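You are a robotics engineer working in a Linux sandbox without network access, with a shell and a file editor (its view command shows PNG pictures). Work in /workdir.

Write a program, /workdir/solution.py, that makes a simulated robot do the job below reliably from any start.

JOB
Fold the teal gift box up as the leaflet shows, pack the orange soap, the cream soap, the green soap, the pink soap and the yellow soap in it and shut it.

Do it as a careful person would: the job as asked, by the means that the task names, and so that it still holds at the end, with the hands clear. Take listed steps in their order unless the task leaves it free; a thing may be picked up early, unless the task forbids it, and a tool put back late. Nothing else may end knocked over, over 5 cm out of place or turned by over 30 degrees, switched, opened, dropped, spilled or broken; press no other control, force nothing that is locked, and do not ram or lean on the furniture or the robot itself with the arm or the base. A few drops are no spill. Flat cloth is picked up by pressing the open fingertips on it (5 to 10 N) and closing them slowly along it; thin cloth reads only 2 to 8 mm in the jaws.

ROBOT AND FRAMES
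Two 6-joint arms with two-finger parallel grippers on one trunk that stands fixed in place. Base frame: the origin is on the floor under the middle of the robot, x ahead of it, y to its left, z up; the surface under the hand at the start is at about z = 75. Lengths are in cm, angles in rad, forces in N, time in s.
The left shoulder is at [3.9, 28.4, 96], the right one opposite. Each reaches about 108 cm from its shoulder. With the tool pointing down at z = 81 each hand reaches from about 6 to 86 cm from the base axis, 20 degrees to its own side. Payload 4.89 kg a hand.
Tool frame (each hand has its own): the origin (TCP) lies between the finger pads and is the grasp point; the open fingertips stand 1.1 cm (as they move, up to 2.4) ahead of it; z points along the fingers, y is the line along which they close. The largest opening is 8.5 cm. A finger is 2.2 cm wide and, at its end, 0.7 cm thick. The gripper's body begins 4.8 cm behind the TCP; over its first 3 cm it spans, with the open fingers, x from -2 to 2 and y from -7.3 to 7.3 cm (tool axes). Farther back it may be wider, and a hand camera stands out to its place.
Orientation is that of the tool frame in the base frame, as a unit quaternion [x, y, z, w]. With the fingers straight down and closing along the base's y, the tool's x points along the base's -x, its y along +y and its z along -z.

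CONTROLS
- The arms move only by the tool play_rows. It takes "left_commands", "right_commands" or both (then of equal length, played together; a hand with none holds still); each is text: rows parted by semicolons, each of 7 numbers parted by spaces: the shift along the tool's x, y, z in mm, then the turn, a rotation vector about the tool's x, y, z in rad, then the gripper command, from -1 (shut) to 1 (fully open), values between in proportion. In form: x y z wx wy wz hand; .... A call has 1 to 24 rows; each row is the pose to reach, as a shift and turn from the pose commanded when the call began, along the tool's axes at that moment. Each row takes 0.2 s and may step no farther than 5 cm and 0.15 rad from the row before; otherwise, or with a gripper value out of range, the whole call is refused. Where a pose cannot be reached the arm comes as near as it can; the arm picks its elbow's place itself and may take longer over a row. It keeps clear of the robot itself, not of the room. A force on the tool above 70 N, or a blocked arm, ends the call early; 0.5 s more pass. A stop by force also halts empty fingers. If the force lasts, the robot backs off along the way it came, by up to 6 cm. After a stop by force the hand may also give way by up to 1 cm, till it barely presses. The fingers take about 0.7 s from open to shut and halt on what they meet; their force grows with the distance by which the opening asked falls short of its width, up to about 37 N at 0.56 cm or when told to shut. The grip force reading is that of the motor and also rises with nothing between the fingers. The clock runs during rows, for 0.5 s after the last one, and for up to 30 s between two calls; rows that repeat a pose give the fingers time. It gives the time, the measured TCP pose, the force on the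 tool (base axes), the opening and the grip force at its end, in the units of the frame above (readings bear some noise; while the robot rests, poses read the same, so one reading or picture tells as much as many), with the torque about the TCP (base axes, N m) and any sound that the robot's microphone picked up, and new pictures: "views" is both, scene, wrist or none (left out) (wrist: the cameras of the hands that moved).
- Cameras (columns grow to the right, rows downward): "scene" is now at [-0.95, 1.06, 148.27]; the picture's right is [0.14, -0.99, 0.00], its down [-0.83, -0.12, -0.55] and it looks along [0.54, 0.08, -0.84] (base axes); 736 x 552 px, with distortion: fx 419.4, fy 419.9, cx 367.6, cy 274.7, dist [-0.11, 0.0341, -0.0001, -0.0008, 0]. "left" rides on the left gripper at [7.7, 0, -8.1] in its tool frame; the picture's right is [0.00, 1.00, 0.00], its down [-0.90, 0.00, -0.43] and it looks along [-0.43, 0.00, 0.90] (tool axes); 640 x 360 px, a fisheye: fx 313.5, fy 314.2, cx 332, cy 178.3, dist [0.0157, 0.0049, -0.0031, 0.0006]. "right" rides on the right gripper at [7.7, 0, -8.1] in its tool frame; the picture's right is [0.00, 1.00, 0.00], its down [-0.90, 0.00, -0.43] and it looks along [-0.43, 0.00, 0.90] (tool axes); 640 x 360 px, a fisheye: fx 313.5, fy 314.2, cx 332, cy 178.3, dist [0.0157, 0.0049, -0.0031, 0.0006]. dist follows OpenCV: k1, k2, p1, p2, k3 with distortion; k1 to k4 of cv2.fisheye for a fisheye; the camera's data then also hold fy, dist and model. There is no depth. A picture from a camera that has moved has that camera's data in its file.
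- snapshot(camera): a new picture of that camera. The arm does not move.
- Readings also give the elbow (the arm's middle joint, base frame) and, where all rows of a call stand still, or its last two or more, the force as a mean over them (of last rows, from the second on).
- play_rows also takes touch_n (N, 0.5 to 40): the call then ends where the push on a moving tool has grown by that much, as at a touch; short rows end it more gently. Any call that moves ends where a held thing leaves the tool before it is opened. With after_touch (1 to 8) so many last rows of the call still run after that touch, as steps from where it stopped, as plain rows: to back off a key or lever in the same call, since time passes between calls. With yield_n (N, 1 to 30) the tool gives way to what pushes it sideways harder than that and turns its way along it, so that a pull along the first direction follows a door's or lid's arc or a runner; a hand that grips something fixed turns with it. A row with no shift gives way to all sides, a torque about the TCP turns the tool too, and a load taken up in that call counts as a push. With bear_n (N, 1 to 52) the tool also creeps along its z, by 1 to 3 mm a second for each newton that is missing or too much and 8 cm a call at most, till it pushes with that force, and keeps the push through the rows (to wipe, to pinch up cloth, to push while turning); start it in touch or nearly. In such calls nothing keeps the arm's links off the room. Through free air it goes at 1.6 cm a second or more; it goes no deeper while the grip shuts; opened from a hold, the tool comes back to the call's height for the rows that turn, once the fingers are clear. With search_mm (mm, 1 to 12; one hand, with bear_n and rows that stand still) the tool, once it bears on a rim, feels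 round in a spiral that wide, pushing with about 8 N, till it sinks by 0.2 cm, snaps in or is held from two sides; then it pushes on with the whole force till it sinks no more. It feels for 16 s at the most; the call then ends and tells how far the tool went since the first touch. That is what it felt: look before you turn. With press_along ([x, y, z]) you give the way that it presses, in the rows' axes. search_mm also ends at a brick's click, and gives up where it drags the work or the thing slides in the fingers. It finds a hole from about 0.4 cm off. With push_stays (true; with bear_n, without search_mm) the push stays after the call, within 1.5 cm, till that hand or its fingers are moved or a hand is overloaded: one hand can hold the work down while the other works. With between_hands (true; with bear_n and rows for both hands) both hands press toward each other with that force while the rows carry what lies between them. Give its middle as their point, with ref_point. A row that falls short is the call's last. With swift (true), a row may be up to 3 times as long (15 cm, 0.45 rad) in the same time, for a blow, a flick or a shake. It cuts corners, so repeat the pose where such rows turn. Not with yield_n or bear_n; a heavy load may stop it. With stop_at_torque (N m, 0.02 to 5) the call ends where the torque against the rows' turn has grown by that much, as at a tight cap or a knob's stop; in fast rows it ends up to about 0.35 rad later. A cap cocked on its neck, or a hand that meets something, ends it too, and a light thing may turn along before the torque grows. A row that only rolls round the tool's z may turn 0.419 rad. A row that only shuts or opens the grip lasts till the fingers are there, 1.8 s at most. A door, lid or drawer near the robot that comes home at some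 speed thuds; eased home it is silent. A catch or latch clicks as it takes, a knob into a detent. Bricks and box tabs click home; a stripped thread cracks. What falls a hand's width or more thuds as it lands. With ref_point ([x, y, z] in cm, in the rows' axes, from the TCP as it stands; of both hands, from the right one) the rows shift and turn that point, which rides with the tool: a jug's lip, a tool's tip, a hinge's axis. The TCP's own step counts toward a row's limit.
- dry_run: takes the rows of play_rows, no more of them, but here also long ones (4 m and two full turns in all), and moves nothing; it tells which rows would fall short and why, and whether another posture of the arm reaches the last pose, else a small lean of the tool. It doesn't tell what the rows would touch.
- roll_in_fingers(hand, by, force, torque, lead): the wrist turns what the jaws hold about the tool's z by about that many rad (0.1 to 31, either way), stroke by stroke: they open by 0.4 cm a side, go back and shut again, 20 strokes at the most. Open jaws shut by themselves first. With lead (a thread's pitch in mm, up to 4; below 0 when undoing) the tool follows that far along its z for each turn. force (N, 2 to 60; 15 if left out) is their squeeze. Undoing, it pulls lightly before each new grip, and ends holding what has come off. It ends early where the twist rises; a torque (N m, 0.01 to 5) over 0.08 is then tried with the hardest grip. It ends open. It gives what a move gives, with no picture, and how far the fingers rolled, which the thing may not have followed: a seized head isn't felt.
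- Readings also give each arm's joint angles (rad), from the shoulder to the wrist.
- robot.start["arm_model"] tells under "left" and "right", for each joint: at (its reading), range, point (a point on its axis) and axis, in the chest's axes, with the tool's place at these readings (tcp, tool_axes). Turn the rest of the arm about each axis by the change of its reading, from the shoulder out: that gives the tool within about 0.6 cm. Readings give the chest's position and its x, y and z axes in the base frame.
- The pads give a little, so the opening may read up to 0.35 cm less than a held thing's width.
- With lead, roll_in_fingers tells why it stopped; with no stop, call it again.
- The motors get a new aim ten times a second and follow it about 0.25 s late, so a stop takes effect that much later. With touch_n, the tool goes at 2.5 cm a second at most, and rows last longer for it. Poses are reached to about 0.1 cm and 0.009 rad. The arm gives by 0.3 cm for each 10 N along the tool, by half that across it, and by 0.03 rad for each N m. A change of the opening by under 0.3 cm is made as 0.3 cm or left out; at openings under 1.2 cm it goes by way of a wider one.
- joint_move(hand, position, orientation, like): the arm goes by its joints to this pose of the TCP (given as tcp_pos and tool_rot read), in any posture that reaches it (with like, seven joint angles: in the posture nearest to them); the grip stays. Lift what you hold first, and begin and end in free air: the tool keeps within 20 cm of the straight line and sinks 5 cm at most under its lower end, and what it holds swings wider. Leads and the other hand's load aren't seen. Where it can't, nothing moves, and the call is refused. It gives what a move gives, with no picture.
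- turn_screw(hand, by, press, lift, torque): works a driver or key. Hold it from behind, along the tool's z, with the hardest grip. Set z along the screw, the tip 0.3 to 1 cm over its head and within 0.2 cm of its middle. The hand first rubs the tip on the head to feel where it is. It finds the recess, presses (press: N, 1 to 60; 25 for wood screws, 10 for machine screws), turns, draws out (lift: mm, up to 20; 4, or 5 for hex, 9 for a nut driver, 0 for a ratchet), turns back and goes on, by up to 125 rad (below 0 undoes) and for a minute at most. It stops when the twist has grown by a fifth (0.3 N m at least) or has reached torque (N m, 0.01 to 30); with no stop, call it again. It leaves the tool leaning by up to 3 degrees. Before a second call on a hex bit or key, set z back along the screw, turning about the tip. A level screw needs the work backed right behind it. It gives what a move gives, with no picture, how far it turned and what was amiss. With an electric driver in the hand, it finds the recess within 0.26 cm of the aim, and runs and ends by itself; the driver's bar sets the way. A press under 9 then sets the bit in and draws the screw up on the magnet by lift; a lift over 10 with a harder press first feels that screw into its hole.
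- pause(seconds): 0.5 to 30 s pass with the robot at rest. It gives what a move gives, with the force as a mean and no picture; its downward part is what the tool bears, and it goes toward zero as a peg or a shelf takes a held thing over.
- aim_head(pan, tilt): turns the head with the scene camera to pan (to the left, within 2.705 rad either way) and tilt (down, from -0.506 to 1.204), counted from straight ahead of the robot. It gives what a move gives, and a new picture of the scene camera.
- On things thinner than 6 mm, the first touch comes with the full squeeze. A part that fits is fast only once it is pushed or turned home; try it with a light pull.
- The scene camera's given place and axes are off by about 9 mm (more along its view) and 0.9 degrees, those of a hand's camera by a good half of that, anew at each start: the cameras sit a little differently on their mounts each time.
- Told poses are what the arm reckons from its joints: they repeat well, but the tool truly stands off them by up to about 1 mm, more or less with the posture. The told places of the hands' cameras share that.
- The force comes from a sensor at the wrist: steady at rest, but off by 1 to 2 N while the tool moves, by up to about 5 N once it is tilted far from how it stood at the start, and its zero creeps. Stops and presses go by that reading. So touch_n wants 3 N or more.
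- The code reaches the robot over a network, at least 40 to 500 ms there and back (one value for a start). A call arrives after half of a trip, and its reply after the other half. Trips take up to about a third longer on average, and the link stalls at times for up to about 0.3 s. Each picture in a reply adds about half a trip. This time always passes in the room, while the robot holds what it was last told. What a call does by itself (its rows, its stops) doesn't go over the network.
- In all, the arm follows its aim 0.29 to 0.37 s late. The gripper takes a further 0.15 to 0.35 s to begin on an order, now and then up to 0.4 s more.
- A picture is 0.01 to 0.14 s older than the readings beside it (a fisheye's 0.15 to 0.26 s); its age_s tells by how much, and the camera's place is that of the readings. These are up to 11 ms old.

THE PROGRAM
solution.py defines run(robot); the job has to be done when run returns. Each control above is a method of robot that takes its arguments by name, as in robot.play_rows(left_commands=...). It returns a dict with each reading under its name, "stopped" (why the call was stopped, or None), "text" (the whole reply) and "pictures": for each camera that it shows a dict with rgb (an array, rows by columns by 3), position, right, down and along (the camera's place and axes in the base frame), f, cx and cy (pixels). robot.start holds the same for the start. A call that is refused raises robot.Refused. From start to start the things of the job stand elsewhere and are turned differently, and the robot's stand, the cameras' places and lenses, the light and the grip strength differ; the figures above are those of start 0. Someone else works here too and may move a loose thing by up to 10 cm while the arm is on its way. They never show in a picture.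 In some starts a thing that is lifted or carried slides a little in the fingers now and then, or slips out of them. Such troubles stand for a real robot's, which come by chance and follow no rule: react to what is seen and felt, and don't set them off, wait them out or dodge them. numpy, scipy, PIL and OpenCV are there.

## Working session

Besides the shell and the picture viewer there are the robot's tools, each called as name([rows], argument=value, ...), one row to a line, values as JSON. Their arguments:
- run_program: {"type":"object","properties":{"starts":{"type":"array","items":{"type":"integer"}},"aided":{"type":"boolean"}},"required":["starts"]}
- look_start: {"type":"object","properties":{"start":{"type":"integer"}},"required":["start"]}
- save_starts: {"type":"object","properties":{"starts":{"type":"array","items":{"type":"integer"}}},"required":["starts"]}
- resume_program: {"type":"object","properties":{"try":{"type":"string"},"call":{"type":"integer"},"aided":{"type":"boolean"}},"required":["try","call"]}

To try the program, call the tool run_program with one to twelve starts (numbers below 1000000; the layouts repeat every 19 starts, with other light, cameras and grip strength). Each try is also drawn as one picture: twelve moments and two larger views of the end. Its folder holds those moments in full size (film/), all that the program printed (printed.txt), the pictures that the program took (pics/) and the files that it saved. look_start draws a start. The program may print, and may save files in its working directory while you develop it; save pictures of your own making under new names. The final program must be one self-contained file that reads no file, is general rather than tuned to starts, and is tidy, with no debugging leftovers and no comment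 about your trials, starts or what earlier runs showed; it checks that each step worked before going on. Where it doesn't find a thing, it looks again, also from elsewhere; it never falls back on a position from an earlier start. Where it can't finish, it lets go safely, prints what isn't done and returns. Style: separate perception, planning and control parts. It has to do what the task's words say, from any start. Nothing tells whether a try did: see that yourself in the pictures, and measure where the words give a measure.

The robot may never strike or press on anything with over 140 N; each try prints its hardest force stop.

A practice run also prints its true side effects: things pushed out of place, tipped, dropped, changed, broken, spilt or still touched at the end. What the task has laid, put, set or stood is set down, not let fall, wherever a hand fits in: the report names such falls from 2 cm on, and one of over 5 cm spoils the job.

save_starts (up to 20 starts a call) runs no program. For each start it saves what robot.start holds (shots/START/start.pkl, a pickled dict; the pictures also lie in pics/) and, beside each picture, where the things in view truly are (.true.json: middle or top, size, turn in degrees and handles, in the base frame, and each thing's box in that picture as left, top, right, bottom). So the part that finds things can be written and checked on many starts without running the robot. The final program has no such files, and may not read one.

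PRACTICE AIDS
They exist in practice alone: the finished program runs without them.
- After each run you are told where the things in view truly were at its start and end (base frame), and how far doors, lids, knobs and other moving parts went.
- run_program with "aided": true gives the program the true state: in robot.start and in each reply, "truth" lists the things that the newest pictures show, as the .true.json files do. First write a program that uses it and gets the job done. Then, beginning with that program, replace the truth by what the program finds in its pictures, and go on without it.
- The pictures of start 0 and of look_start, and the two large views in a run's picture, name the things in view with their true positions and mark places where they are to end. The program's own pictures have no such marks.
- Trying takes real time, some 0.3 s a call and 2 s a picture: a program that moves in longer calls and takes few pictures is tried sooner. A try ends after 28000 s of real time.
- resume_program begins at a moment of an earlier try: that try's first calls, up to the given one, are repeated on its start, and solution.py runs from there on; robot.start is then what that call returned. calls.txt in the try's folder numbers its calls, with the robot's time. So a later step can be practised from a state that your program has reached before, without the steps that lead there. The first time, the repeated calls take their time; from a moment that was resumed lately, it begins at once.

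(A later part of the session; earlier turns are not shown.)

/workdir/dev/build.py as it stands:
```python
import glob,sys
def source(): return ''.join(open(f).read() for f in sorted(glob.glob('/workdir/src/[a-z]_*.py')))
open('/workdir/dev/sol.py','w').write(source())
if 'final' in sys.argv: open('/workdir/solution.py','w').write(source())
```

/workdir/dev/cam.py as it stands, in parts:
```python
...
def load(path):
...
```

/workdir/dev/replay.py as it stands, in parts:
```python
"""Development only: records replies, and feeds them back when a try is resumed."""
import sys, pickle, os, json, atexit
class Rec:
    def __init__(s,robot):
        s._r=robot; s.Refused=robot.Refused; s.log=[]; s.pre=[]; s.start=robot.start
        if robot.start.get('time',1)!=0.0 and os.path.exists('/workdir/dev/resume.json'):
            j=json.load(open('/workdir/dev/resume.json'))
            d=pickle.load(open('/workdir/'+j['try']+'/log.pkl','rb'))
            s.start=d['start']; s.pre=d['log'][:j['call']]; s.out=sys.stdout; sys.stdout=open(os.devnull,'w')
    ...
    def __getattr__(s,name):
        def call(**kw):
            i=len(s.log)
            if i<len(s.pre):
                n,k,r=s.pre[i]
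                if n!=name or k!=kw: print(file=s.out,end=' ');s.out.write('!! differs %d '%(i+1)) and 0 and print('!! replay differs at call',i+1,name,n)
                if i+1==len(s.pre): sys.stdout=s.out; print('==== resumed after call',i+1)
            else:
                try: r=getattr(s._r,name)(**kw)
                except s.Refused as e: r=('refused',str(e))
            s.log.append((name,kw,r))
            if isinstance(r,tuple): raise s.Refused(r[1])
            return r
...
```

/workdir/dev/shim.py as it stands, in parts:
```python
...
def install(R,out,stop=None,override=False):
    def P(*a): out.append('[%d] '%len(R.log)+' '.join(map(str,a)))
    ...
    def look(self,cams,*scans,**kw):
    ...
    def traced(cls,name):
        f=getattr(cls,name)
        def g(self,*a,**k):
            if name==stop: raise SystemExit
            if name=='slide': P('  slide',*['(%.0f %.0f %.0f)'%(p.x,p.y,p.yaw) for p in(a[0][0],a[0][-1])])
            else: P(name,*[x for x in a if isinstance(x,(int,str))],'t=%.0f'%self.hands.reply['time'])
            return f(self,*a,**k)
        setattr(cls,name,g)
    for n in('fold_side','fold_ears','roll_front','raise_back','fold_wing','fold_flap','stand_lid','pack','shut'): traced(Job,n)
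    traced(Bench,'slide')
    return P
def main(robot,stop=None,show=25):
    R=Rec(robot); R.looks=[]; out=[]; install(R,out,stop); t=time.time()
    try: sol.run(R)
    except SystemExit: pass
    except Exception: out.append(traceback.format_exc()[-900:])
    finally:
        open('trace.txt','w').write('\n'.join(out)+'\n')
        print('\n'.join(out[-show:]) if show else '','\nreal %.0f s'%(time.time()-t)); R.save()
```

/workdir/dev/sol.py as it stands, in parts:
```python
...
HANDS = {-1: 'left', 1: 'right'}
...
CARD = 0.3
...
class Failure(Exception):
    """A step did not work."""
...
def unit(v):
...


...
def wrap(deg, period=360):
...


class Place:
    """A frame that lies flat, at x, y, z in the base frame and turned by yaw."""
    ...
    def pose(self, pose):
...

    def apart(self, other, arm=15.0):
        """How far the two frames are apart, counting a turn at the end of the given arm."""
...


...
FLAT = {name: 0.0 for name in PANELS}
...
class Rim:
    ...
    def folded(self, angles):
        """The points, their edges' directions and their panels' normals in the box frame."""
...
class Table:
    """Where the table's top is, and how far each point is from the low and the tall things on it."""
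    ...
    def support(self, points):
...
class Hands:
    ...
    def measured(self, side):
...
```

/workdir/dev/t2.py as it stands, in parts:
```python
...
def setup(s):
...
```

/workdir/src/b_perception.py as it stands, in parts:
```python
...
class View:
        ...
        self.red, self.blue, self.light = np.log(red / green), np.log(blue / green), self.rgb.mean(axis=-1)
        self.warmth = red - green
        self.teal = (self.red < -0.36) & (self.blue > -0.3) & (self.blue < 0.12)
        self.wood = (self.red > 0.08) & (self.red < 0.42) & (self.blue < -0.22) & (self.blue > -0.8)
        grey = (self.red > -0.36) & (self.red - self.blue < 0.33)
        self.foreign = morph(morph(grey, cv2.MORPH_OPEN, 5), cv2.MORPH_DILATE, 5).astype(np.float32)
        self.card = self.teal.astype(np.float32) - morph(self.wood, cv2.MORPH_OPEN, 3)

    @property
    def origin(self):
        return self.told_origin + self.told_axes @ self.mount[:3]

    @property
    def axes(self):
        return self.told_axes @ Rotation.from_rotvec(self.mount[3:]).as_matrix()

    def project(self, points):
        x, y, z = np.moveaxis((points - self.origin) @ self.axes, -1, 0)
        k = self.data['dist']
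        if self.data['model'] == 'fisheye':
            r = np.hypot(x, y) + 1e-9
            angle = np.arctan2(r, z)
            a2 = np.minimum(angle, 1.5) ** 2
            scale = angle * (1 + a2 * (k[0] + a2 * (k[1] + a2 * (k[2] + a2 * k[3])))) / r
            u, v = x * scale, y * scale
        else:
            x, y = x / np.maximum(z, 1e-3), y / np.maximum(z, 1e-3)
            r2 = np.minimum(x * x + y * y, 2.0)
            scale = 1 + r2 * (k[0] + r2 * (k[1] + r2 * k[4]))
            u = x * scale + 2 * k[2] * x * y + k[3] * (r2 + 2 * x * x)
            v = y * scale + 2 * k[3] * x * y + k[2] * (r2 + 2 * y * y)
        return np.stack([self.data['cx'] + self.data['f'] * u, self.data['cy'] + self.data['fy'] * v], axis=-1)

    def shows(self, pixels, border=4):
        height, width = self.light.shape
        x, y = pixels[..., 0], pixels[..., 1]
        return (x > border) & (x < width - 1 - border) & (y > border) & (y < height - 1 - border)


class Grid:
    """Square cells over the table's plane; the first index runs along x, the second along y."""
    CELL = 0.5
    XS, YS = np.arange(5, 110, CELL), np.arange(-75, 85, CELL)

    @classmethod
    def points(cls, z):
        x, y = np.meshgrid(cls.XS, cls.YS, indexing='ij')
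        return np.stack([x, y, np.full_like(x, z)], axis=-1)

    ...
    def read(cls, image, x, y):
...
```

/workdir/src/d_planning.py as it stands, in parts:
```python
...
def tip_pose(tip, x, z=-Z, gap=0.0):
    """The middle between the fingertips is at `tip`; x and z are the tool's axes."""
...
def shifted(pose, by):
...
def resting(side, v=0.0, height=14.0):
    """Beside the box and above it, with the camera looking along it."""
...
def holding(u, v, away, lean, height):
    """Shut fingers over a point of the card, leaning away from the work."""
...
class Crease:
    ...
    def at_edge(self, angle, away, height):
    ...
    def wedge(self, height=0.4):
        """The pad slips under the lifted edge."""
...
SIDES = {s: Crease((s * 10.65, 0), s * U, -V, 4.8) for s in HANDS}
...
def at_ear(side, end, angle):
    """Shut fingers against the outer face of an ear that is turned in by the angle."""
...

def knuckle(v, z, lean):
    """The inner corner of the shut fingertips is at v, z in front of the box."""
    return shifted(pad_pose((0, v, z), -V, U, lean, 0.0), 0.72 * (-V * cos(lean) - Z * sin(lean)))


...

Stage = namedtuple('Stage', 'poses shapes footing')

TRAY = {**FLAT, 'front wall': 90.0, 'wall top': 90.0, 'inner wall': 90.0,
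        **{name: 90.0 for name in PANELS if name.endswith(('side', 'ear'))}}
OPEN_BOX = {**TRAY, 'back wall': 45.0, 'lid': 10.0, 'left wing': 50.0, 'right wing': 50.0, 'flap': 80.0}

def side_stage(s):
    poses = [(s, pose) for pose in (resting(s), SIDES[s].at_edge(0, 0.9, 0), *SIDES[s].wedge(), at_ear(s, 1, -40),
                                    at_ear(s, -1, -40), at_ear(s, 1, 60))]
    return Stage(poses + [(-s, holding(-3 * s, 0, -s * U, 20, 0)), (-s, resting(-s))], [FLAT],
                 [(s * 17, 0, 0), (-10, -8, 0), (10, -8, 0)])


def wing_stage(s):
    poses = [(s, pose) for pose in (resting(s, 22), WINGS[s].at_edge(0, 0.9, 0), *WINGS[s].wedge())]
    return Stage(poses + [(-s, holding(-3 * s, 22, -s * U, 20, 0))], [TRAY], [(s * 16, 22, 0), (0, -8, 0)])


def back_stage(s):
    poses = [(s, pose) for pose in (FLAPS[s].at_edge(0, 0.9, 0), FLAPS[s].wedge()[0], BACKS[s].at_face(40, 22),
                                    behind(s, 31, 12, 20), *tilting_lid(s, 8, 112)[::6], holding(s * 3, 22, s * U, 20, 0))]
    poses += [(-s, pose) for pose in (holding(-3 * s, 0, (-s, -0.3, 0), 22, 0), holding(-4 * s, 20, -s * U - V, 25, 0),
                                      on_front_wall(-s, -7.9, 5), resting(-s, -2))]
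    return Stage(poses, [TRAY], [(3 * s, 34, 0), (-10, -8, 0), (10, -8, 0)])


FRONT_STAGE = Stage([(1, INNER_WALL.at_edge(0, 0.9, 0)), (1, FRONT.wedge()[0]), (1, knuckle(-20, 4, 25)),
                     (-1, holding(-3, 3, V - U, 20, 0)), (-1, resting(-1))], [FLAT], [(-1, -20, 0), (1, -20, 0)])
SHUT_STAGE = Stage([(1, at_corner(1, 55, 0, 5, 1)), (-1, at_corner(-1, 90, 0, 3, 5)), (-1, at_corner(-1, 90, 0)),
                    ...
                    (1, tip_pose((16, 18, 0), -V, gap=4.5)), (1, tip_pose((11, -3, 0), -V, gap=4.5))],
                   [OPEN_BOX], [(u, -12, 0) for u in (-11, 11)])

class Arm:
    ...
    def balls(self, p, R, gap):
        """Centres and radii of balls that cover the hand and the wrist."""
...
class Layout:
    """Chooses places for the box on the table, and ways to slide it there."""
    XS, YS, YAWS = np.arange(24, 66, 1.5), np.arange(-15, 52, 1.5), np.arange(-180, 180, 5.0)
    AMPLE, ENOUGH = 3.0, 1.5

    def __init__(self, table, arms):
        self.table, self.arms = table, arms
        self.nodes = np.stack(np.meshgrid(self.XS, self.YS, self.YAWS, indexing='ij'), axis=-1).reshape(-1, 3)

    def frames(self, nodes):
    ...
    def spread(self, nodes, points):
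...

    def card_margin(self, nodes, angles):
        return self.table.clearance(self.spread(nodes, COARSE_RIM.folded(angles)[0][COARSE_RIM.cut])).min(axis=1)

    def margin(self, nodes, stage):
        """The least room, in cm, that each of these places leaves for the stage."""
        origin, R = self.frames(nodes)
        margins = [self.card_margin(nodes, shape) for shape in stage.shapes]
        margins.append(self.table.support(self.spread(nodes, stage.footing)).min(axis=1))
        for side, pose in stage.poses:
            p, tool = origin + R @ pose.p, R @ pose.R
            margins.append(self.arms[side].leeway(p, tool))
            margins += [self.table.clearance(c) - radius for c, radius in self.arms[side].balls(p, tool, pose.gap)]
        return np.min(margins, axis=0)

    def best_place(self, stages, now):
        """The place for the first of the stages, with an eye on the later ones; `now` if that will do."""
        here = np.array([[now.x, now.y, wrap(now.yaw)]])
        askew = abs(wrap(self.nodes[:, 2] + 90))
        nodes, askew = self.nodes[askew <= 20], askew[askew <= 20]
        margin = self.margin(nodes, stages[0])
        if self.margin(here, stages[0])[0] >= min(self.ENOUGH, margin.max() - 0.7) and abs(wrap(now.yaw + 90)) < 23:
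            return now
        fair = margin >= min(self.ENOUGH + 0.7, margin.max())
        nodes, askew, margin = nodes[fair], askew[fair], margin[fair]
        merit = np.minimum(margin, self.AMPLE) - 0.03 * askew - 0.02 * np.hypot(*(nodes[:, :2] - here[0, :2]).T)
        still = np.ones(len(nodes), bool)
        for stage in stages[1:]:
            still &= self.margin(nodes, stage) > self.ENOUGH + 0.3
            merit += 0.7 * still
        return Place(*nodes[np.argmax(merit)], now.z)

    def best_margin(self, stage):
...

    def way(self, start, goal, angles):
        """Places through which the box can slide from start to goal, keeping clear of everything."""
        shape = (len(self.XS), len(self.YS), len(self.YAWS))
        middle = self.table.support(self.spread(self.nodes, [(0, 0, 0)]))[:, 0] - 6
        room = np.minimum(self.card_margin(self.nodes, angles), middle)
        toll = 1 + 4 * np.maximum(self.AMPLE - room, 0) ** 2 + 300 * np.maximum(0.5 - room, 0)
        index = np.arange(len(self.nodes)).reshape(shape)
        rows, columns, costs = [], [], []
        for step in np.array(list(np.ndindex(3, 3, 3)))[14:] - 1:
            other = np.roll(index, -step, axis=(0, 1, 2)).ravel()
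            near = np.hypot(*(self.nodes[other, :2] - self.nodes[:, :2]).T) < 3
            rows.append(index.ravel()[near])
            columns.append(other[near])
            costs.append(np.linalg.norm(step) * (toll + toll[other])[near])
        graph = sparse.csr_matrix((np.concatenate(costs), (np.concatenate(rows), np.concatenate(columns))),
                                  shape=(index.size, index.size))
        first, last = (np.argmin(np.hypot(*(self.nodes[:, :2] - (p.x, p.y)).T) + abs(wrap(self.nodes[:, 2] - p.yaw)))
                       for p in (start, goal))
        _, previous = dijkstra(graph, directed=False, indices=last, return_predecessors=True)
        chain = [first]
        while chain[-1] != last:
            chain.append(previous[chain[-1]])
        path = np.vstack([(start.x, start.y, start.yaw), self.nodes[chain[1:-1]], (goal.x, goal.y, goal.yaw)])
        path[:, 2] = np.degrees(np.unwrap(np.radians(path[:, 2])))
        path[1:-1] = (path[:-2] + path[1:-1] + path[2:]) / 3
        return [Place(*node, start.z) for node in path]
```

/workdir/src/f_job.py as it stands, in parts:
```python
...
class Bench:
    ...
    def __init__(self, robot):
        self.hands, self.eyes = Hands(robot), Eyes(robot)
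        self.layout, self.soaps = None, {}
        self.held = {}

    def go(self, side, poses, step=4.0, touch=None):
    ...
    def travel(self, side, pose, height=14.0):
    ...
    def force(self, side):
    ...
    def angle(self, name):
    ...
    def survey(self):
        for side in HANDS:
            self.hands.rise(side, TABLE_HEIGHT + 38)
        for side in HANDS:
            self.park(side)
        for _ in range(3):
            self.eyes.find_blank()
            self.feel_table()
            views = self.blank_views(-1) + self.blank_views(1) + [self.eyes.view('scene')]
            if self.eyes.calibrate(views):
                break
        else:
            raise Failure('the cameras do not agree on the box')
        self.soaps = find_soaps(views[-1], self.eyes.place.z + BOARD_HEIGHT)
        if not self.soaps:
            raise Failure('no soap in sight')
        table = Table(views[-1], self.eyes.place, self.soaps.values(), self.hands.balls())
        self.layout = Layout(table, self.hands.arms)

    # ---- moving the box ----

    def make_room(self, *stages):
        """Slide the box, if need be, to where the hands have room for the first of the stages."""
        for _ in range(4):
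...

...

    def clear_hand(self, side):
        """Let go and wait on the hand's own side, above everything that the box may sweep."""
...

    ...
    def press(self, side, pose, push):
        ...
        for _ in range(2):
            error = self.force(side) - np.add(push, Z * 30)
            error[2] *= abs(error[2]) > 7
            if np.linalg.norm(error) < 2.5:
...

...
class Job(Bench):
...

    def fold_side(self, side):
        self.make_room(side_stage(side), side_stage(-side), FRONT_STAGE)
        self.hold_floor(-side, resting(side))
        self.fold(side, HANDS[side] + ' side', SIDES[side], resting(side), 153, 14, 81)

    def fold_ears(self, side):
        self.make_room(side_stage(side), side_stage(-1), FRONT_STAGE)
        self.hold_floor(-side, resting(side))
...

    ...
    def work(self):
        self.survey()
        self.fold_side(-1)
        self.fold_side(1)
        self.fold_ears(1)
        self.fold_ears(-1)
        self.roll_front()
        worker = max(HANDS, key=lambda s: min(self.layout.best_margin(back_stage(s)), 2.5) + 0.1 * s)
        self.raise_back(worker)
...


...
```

run_program(starts=[14], aided=true)

```text
start 14: the program ran to its end; ended at 63 s after 30 calls; force stops 0; side effects: none; picture: runs/053_start14/film.png
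truly, at the start (base frame, cm): teal gift box middle [38.0, 12.3, 75.1], turned -79.0 degrees; orange soap middle [42.3, -20.0, 76.8], turned -108.0 degrees; teal gift box inside top [38.2, 12.3, 75.3], turned -79.0 degrees; cream soap middle [42.4, -30.8, 76.8], turned -115.0 degrees; green soap middle [49.8, -23.0, 76.8], turned -113.0 degrees; pink soap middle [49.9, -33.7, 76.8], turned -106.0 degrees; yellow soap middle [57.2, -25.9, 76.8], turned -110.0 degrees; clothes peg jaw middle [50.0, -52.9, 86.0], turned to -0.0 degrees (shut 0.0, open 18.0); clothes peg middle [51.1, -52.9, 86.0], turned -89.0 degrees; clothes peg jaw middle [53.9, -52.9, 86.0], turned to -0.0 degrees (shut 0.0, open 18.0); clothes peg middle [54.9, -52.9, 86.0], turned -92.0 degrees; clothes peg jaw middle [58.3, -52.9, 86.0], turned to -0.0 degrees (shut 0.0, open 18.0); clothes peg middle [59.4, -52.9, 86.0], turned -91.0 degrees; clothes peg jaw middle [62.2, -52.8, 86.0], turned to -0.0 degrees (shut 0.0, open 18.0); clothes peg middle [63.2, -52.7, 86.0], turned -89.0 degrees; clothes peg jaw middle [48.8, -61.9, 86.0], turned to -0.0 degrees (shut 0.0, open 18.0)
truly, at the end (base frame, cm): teal gift box middle [48.5, 6.0, 75.2], turned -78.0 degrees; orange soap middle [42.3, -20.0, 76.8], turned -108.0 degrees; teal gift box inside top [48.7, 6.0, 75.3], turned -78.0 degrees; cream soap middle [42.4, -30.8, 76.8], turned -115.0 degrees; green soap middle [49.8, -23.0, 76.8], turned -113.0 degrees; pink soap middle [49.9, -33.7, 76.8], turned -106.0 degrees; yellow soap middle [57.2, -25.9, 76.8], turned -110.0 degrees; teal gift box back wall middle [58.9, 8.1, 75.2], turned to 0.0 degrees (shut 90.0, open 0.0); teal gift box right side middle [51.2, -6.8, 75.2], turned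 to 0.0 degrees (shut 90.0, open 0.0); teal gift box front wall middle [38.2, 3.8, 75.2], turned to 0.0 degrees (shut 90.0, open 0.0); teal gift box wall top middle [35.5, 3.2, 75.2], turned to -0.0 degrees (shut 90.0, open 0.0); teal gift box left side middle [45.9, 18.7, 75.2], turned to 0.0 degrees (shut 90.0, open 0.0); teal gift box right back ear middle [61.5, -4.7, 75.2], turned to 0.0 degrees (shut 90.0, open 0.0); teal gift box right front ear middle [40.7, -9.0, 75.2], turned to 0.0 degrees (shut 90.0, open 0.0); teal gift box inner wall middle [32.9, 2.7, 75.2], turned to -0.0 degrees (shut 90.0, open 0.0); teal gift box left back ear middle [56.2, 20.9, 75.2], turned to 0.0 degrees (shut 90.0, open 0.0)
truly, parts that move: clothes peg jaw turns from 0 (shut) to 18 (open) degrees: -0 at the start, -0 to -0 on the way, -0 at the end; clothes peg jaw turns from 0 (shut) to 18 (open) degrees: -0 at the start, -0 to -0 on the way, -0 at the end; clothes peg jaw turns from 0 (shut) to 18 (open) degrees: -0 at the start, -0 to -0 on the way, -0 at the end; clothes peg jaw turns from 0 (shut) to 18 (open) degrees: -0 at the start, -0 to -0 on the way, -0 at the end; clothes peg jaw turns from 0 (shut) to 18 (open) degrees: -0 at the start, -0 to -0 on the way, -0 at the end; clothes peg jaw turns from 0 (shut) to 18 (open) degrees: -0 at the start, -0 to -0 on the way, -0 at the end; teal gift box back wall turns from 90 (shut) to 0 (open) degrees: -0 at the start, -0 to -0 on the way, 0 at the end; teal gift box right back ear turns from 90 (shut) to 0 (open) degrees: 0 at the start, 0 to 0 on the way, 0 at the end
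Not done: stopped in row 3 (left hand): the held thing left the tool; the commanded pose is now the measured one
[8]   STOP stopped in row 7 (left hand): the force on the tool changed by as much 
[23] calib True z 74.99 at 37.9 12.3 -79.6 err -0.06 -0.02 -0.62
[23] fold_side -1 t=44
[23]   slide (38 12 -80) (50 4 -85)
[25]   look sup 0.87 err -0.02 -0.02 -0.6
[30]   STOP stopped in row 3 (left hand): the held thing left the tool; the comman  
real 146 s
```

```bash
cd /workdir; cat > dev/lg.py <<'E'
import pickle,sys,numpy as np
d=pickle.load(open(f'/workdir/runs/{sys.argv[1]}/log.pkl','rb')); a,b=int(sys.argv[2]),int(sys.argv[3])
for i,(n,k,r) in enumerate(d['log'][a-1:b],a):
    if n=='snapshot' or not isinstance(r,dict): print(i,n,k); continue
    hs=[h for h in('left','right') if h+'_commands' in k]
    print(i,n[:4],'t%.1f'%r['time'],*['%s[%d] %s w%.2f'%(h[0],k[h+'_commands'].count(';')+1,r[h+'_tcp_pos'],r[h+'_opening']) for h in hs],'FL',r['left_ft_force'],'FR',r['right_ft_force'],(r['stopped'] or '')[:60],r.get('heard') or '')
E
python3 dev/lg.py 053_start14 1 30; ls -l --time-style=full-iso runs/053_start14/pics/*.png runs/053_start14/*.* | awk '{print $7,$9}'; ls -l --time-style=full-iso runs/051_start4/*.* runs/050_start4/*.*| awk '{print $7,$9}'
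```

```text
1 play t1.3 l[3] [54.9, 11.27, 113.07] w8.51 FL [0.0, 0.2, 0.0] FR [0.3, 0.2, 0.1]  
2 play t2.7 r[4] [45.77, -39.36, 112.97] w8.51 FL [0.1, -0.3, 0.0] FR [-0.2, 0.2, 0.1]  
3 play t6.0 l[13] [48.0, 48.01, 113.12] w4.52 FL [-0.2, -0.4, 0.3] FR [-0.1, 0.4, -0.1]  
4 play t7.9 r[6] [48.03, -48.03, 113.17] w4.52 FL [-0.2, -0.3, 0.0] FR [0.5, 0.1, -0.6]  
5 aim_ t9.1 FL [-0.3, -0.1, 0.2] FR [0.3, 0.1, -0.3]  
6 snapshot {'camera': 'scene'}
7 play t14.7 l[18] [44.64, 13.17, 80.4] w0.00 FL [-0.7, -0.3, 0.0] FR [0.6, -0.4, -0.4]  
8 play t16.7 l[12] [44.73, 13.14, 77.67] w0.00 FL [0.0, -0.6, 1.6] FR [0.4, -0.3, -0.6] stopped in row 7 (left hand): the force on the tool changed  
9 play t18.8 l[7] [37.58, 13.47, 91.18] w8.00 FL [-0.2, -0.2, -0.1] FR [-0.7, 0.1, 0.5]  
10 snapshot {'camera': 'left'}
11 play t21.0 l[7] [37.53, 13.46, 105.23] w8.00 FL [-0.1, -0.3, 0.0] FR [-0.3, -0.1, 0.2]  
12 snapshot {'camera': 'left'}
13 play t24.8 l[15] [45.59, 20.49, 105.23] w8.00 FL [-0.5, -0.1, 0.4] FR [-0.4, 0.1, -0.7]  
14 snapshot {'camera': 'left'}
15 play t28.8 l[16] [47.9, 48.07, 113.17] w4.48 FL [0.0, -0.2, -0.1] FR [0.2, 0.6, -0.5]  
16 play t33.9 r[22] [37.66, 13.42, 91.34] w8.04 FL [0.0, -0.2, 0.3] FR [0.8, -0.2, 0.0]  
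17 snapshot {'camera': 'right'}
18 play t36.1 r[7] [37.66, 13.42, 105.37] w8.04 FL [-0.4, -0.2, 0.2] FR [0.3, 0.4, -0.2]  
19 snapshot {'camera': 'right'}
20 play t39.9 r[15] [45.64, 6.38, 105.38] w8.04 FL [-0.1, -0.3, 0.2] FR [0.5, -0.1, -0.4]  
21 snapshot {'camera': 'right'}
22 play t44.3 r[18] [47.94, -48.06, 113.22] w4.52 FL [-0.2, -0.3, 0.5] FR [-0.1, 0.1, -0.3]  
23 snapshot {'camera': 'scene'}
24 play t53.6 l[15] [37.84, 12.32, 88.83] w6.00 FL [0.0, 0.3, 0.7] FR [0.2, 0.2, 0.2]  
25 snapshot {'camera': 'left'}
26 play t55.4 l[4] [37.85, 12.41, 78.02] w6.00 FL [-0.2, -0.2, 0.6] FR [0.0, 0.0, -0.4]  
27 play t57.0 l[5] [38.02, 12.3, 77.12] w6.08 FL [-3.7, 1.0, 14.1] FR [0.2, -0.3, -0.4]  
28 play t57.9 l[1] [38.02, 12.29, 77.12] w6.08 FL [-3.5, 1.3, 12.5] FR [0.1, -0.4, -0.5]  
29 play t61.7 l[16] [49.46, 4.38, 77.05] w6.16 FL [-5.0, 0.5, 10.7] FR [0.1, 0.0, -0.1]  
30 play t62.8 l[3] [49.53, 4.4, 78.0] w6.00 FL [-0.2, 0.0, 0.0] FR [0.0, -0.2, -0.2] stopped in row 3 (left hand): the held thing left the tool;  
00:00:00.000000000 runs/053_start14/calls.txt
00:00:00.000000000 runs/053_start14/film.png
17:40:18.349033366 runs/053_start14/log.pkl
00:00:00.000000000 runs/053_start14/pics/000_left.png
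00:00:00.000000000 runs/053_start14/pics/000_right.png
00:00:00.000000000 runs/053_start14/pics/000_scene.png
00:00:00.000000000 runs/053_start14/pics/006_scene.png
00:00:00.000000000 runs/053_start14/pics/007_scene.png
00:00:00.000000000 runs/053_start14/pics/012_left.png
00:00:00.000000000 runs/053_start14/pics/015_left.png
00:00:00.000000000 runs/053_start14/pics/017_left.png
00:00:00.000000000 runs/053_start14/pics/022_right.png
00:00:00.000000000 runs/053_start14/pics/024_right.png
00:00:00.000000000 runs/053_start14/pics/027_right.png
00:00:00.000000000 runs/053_start14/pics/029_scene.png
00:00:00.000000000 runs/053_start14/pics/032_left.png
17:40:18.342516267 runs/053_start14/printed.txt
17:37:50.859757959 runs/053_start14/solution.py
17:40:18.342516267 runs/053_start14/trace.txt
00:00:00.000000000 runs/050_start4/calls.txt
00:00:00.000000000 runs/050_start4/film.png
16:30:33.257221314 runs/050_start4/log.pkl
16:30:33.261221313 runs/050_start4/printed.txt
16:27:21.854574052 runs/050_start4/solution.py
00:00:00.000000000 runs/051_start4/calls.txt
00:00:00.000000000 runs/051_start4/film.png
16:39:26.421197370 runs/051_start4/log.pkl
16:39:26.289197376 runs/051_start4/printed.txt
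16:33:27.182998947 runs/051_start4/solution.py
```

View /workdir/runs/053_start14/film.png

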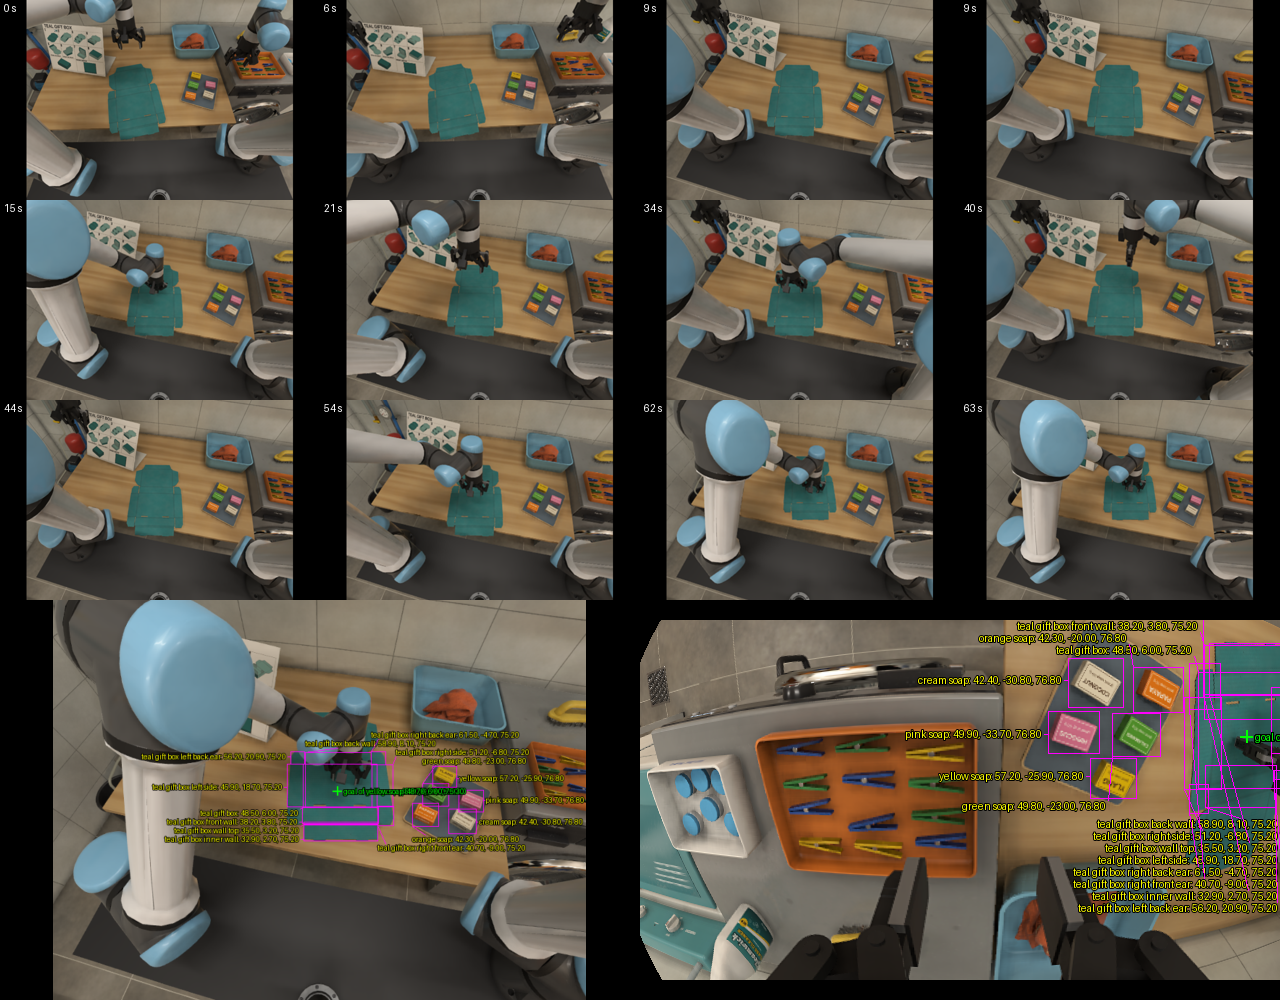

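```bash
cd /workdir/src; python3 - <<'E'
s=open('d_planning.py').read()
a=s.index("    def best_place"); b=s.index("    def way(")
s=s[:a]+'''    def square(self):
        """The places at which the box faces the robot, more or less."""
        return self.nodes[abs(wrap(self.nodes[:, 2] + 90)) <= 20]

    def margin_at(self, place, stage):
        return self.margin(np.array([[place.x, place.y, place.yaw]]), stage)[0]

    def best_place(self, stages, now):
        """The place for the first of the stages, with an eye on the later ones; `now` if that will do."""
        nodes = self.square()
        margin = self.margin(nodes, stages[0])
        if self.margin_at(now, stages[0]) >= min(self.ENOUGH, margin.max() - 0.7) and abs(wrap(now.yaw + 90)) < 23:
            return now
        fair = margin >= min(self.ENOUGH + 0.7, margin.max())
        nodes, margin = nodes[fair], margin[fair]
        merit = np.minimum(margin, self.AMPLE) - 0.03 * abs(nodes[:, 2] + 90)
        merit -= 0.02 * np.hypot(nodes[:, 0] - now.x, nodes[:, 1] - now.y)
        still = np.ones(len(nodes), bool)
        for stage in stages[1:]:
            still &= self.margin(nodes, stage) > self.ENOUGH + 0.3
            merit += 0.7 * still
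        return Place(*nodes[np.argmax(merit)], now.z)

    def first_fold(self, now):
        """The side to fold first, and the nearest place for that which needs no turn of the flat blank."""
        shifts = np.array([(x, y, 0) for x in range(-14, 15) for y in range(-14, 15)], float)
        nodes, way = shifts + (now.x, now.y, now.yaw), np.linalg.norm(shifts, axis=1)
        passable = self.card_margin(nodes - shifts / 2, FLAT) >= min(0.5, self.card_margin(nodes[way == 0], FLAT)[0])
        merits = {s: np.minimum(self.margin(nodes, side_stage(s)), 1.0 + (way > 0)) - 0.06 * way - 1.4 * (way > 0)
                  - 100 * ~passable for s in HANDS}
        side = max(HANDS, key=lambda s: merits[s].max() + 0.01 * s)
        return side, Place(*nodes[np.argmax(merits[side])], now.z)

'''+s[b:]
s=s.replace('''    def way(self, start, goal, angles):
        """Places through which the box can slide from start to goal, keeping clear of everything."""''','''    def way(self, start, goal, angles, side):
        """Places through which the box, gripped by a side wall, can slide from start to goal."""''')
s=s.replace("""        middle = self.table.support(self.spread(self.nodes, [(0, 0, 0)]))[:, 0] - 6
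        room = np.minimum(self.card_margin(self.nodes, angles), middle)
""","""        room = self.margin(self.nodes, Stage([(side, on_side_wall(side, 3.0, 2.0))], [angles], FOOTING))
""")
s=s.replace("def knuckle(",'''def on_side_wall(side, height, gap):
    return tip_pose((side * 10.65, 0, height), -V, gap=gap)


def knuckle(''')
s=s.replace("TRAY = {","FOOTING = [(u, v, 0) for u in (-7, 7) for v in (-6, 6)]\nTRAY = {")
a=s.index("def side_stage"); b=s.index("def wing_stage")
s=s[:a]+'''def side_stage(s):
    poses = [(s, pose) for pose in (resting(s), SIDES[s].at_edge(0, 0.9, 0), *SIDES[s].wedge())]
    return Stage(poses + [(-s, holding(-3 * s, 0, -s * U, 20, 0))], [], [(s * 17, 0, 0), *FOOTING])


def ear_stage(s):
    poses = [(s, at_ear(s, end, angle)) for end in (-1, 1) for angle in (-40, 20, 60)]
    return Stage(poses + [(s, resting(s)), (-s, holding(-3 * s, 0, -s * U, 20, 0))], [], FOOTING)


'''+s[b:]
s=s.replace("(-1, holding(-3, 3, V - U, 20, 0)), (-1, resting(-1))], [FLAT], [(-1, -20, 0), (1, -20, 0)])","(-1, holding(-3, 3, V - U, 20, 0))], [], [(-1, -20, 0), (1, -20, 0)])")
s=s.replace("[TRAY], [(s * 16, 22, 0), (0, -8, 0)])","[], [(s * 16, 22, 0), *FOOTING])").replace("[TRAY], [(3 * s, 34, 0), (-10, -8, 0), (10, -8, 0)])","[], [(3 * s, 34, 0), *FOOTING])").replace("[OPEN_BOX], [(u, -12","[], [(u, -12")
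s=s.replace(", [], [",", [").replace("], [], FOOTING)","], FOOTING)").replace("                   [], [(u, -12","                   [(u, -12").replace("'poses shapes footing'","'poses footing'").replace("))], [angles], FOOTING))","))], FOOTING))")
a=s.index("TRAY = {"); b=s.index("def side_stage")
s=s[:a]+"\n\n"+s[b:]
s=s.replace("""    def __init__(self, table, arms):
        self.table, self.arms = table, arms
""","""    def __init__(self, table, arms, angles):
        self.table, self.arms, self.angles = table, arms, angles
""")
s=s.replace("def card_margin(self, nodes, angles):","def card_margin(self, nodes):").replace("COARSE_RIM.folded(angles)","COARSE_RIM.folded(self.angles)").replace(", FLAT) >= min",") >= min").replace("nodes[way == 0], FLAT)","nodes[way == 0])")
s=s.replace("""        margins = [self.card_margin(nodes, shape) for shape in stage.shapes]
        margins.append(self.table.support(self.spread(nodes, stage.footing)).min(axis=1))""","""        margins = [self.card_margin(nodes) + 0.5, self.table.support(self.spread(nodes, stage.footing)).min(axis=1)]""")
s=s.replace("def way(self, start, goal, angles, side):","def way(self, start, goal, side):")
s=s.replace('''"""Chooses places for the box on the table, and ways to slide it there."""''','''"""Chooses places on the table for the box, folded by the given angles, and ways to slide it there."""''')
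open('d_planning.py','w').write(s)

s=open('f_job.py').read()
s=s.replace("self.layout, self.soaps = None, {}","self.table, self.soaps = None, {}")
s=s.replace("""        table = Table(views[-1], self.eyes.place, self.soaps.values(), self.hands.balls())
        self.layout = Layout(table, self.hands.arms)
""","""        self.table = Table(views[-1], self.eyes.place, self.soaps.values(), self.hands.balls())
""")
a=s.index("    def make_room"); b=s.index("    def clear_hand")
s=s[:a]+'''    @property
    def layout(self):
        return Layout(self.table, self.hands.arms, self.eyes.angles)

    def drag(self, goal):
        """Press on the flat blank and draw it along."""
        away = self.eyes.place.R.T @ -U
        self.travel(-1, holding(0, 5, away, 0, 14), 24)
        self.go(-1, [holding(0, 5, away, 0, 1.2)] * 2)
        self.press(-1, holding(0, 5, away, 0, CARD - 1.1), None)
        shift = goal.origin - self.eyes.place.origin
        self.hands.go(-1, [shifted(self.hands.aim[-1], shift * 1.05 + unit(shift) * 0.5)] * 2, 0.6)
        self.eyes.place = goal
        self.hands.go(-1, [shifted(self.hands.aim[-1], Z * 2.5)], 0.6)
        self.travel(-1, tip_pose((0, 0, 18), away, gap=6.0))
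        self.eyes.look(['left', 'scene'], reach=3.0)

    def make_room(self, *stages):
        """Slide the box, if need be, to where the hands have room for the first of the stages."""
        side = 1 if self.angle('right side') else -1
        for _ in range(3):
            goal = self.layout.best_place(stages, self.eyes.place)
            if self.eyes.place.apart(goal) < 0.3:
                return
            self.slide(side, goal)

    def slide(self, side, goal):
        """Grip a side wall and move the box by it."""
        self.clear_hand(-side)
        self.travel(side, on_side_wall(side, 11, 4.0))
        self.eyes.look([HANDS[side]])
        way = self.layout.way(self.eyes.place, goal, side)
        self.go(side, [on_side_wall(side, 2.6, 4.0)], 1.5)
        grip = on_side_wall(side, 2.0, 0.0)
        self.go(side, [grip._replace(gap=4.0)])
        self.go(side, [grip])
        if self.hands.measured(side).gap < 0.08:
            raise Failure('missed the side wall')
        self.hands.go(side, [place.pose(grip) for place in way[1:] + way[-1:]], 1.5)
        self.eyes.place = goal
        self.go(side, [grip._replace(gap=2.5)])
        self.travel(side, on_side_wall(side, 13, 2.5))
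        self.eyes.look([HANDS[side]], reach=2.0)

'''+s[b:]
s=s.replace("""            error = self.force(side) - np.add(push, Z * 30)
""","""            error = self.force(side) - Z * 30
            error[:2] = 0 if push is None else error[:2] - push[:2]
""")
s=s.replace("""    def fold_side(self, side):
        self.make_room(side_stage(side), side_stage(-side), FRONT_STAGE)
        self.hold_floor""","""    def fold_sides(self):
        for _ in range(4):
            side, goal = self.layout.first_fold(self.eyes.place)
            if self.eyes.place.apart(goal) < 0.3:
                break
            self.drag(goal)
        self.fold_side(side)
        self.make_room(side_stage(-side), ear_stage(-side), ear_stage(side), FRONT_STAGE)
        self.fold_side(-side)
        return -side

    def fold_side(self, side):
        self.hold_floor""")
s=s.replace("self.make_room(side_stage(side), side_stage(-1), FRONT_STAGE)","self.make_room(ear_stage(side), ear_stage(-side), FRONT_STAGE)")
s=s.replace("""        self.fold_side(-1)
        self.fold_side(1)
        self.fold_ears(1)
        self.fold_ears(-1)
""","""        side = self.fold_sides()
        self.fold_ears(side)
        self.fold_ears(-side)
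""")
s=s.replace("min(self.layout.best_margin(back_stage(s)), 2.5)","min(self.layout.margin(self.layout.square(), back_stage(s)).max(), 2.5)")
open('f_job.py','w').write(s)
E
cd ../dev; python3 - <<'E'
s=open('shim.py').read()
s=s.replace("""            if name=='slide': P('  slide',*['(%.0f %.0f %.0f)'%(p.x,p.y,p.yaw) for p in(a[0][0],a[0][-1])])""","""            if name in('slide','drag'): P(' ',name,*['(%.0f %.0f %.0f)'%(p.x,p.y,p.yaw) for p in(self.eyes.place,a[-1])])""")
s=s.replace("traced(Bench,'slide')","traced(Bench,'slide'); traced(Bench,'drag')").replace("'\\nreal %.0f s'%(time.time()-t))","'\\nreal %.0f s'%(time.time()-t),time.strftime('%H:%M:%S'),{k:round(v) for k,v in R.spent.items()})")
open('shim.py','w').write(s)
s=open('replay.py').read()
s=s.replace("import sys,","import time, sys,").replace("s.log=[];","s.log=[]; s.spent={};")
s=s.replace("""                try: r=getattr(s._r,name)(**kw)
""","""                t=time.time()
                try: r=getattr(s._r,name)(**kw); s.spent[name]=s.spent.get(name,0)+time.time()-t
""")
open('replay.py','w').write(s)
E
python3 build.py; cat > t4.py <<'E'
from t2 import *
for s in range(19):
    st,T,tp,v,soaps,arms,tb=setup(s); L=Layout(tb,arms,FLAT); t=time.time()
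    side,g=L.first_fold(tp); o=['%.1f %.1f'%(L.margin_at(tp,side_stage(-1)),L.margin_at(tp,side_stage(1))),'first %d shift %.0f %.0f m %.1f'%(side,g.x-tp.x,g.y-tp.y,L.margin_at(g,side_stage(side)))]
    A={**FLAT,HANDS[side]+' side':86}; L=Layout(tb,arms,A); p=L.best_place([side_stage(-side),ear_stage(-side),ear_stage(side),FRONT_STAGE],g)
    o.append('-> (%d %d %d) %.1f'%(p.x,p.y,p.yaw,L.margin_at(p,side_stage(-side))))
    if p is not g:
        w=L.way(g,p,side); o.append('way %d min %.1f card %.1f'%(len(w),min(L.margin_at(q,Stage([(side,on_side_wall(side,3,2))],FOOTING)) for q in w),min(L.card_margin(np.array([[q.x,q.y,q.yaw] for q in w])))))
    print(s,*o,'t%.0f'%(time.time()-t),flush=True)
E
python3 t4.py
```

```text
Traceback (most recent call last):
  File "/workdir/dev/t4.py", line 8, in <module>
    w=L.way(g,p,side); o.append('way %d min %.1f card %.1f'%(len(w),min(L.margin_at(q,Stage([(side,on_side_wall(side,3,2))],FOOTING)) for q in w),min(L.card_margin(np.array([[q.x,q.y,q.yaw] for q in w])))))
  File "/workdir/dev/sol.py", line 939, in way
    rows, columns, costs = [], []
    ^^^^^^^^^^^^^^^^^^^^
ValueError: not enough values to unpack (expected 3, got 2)
```

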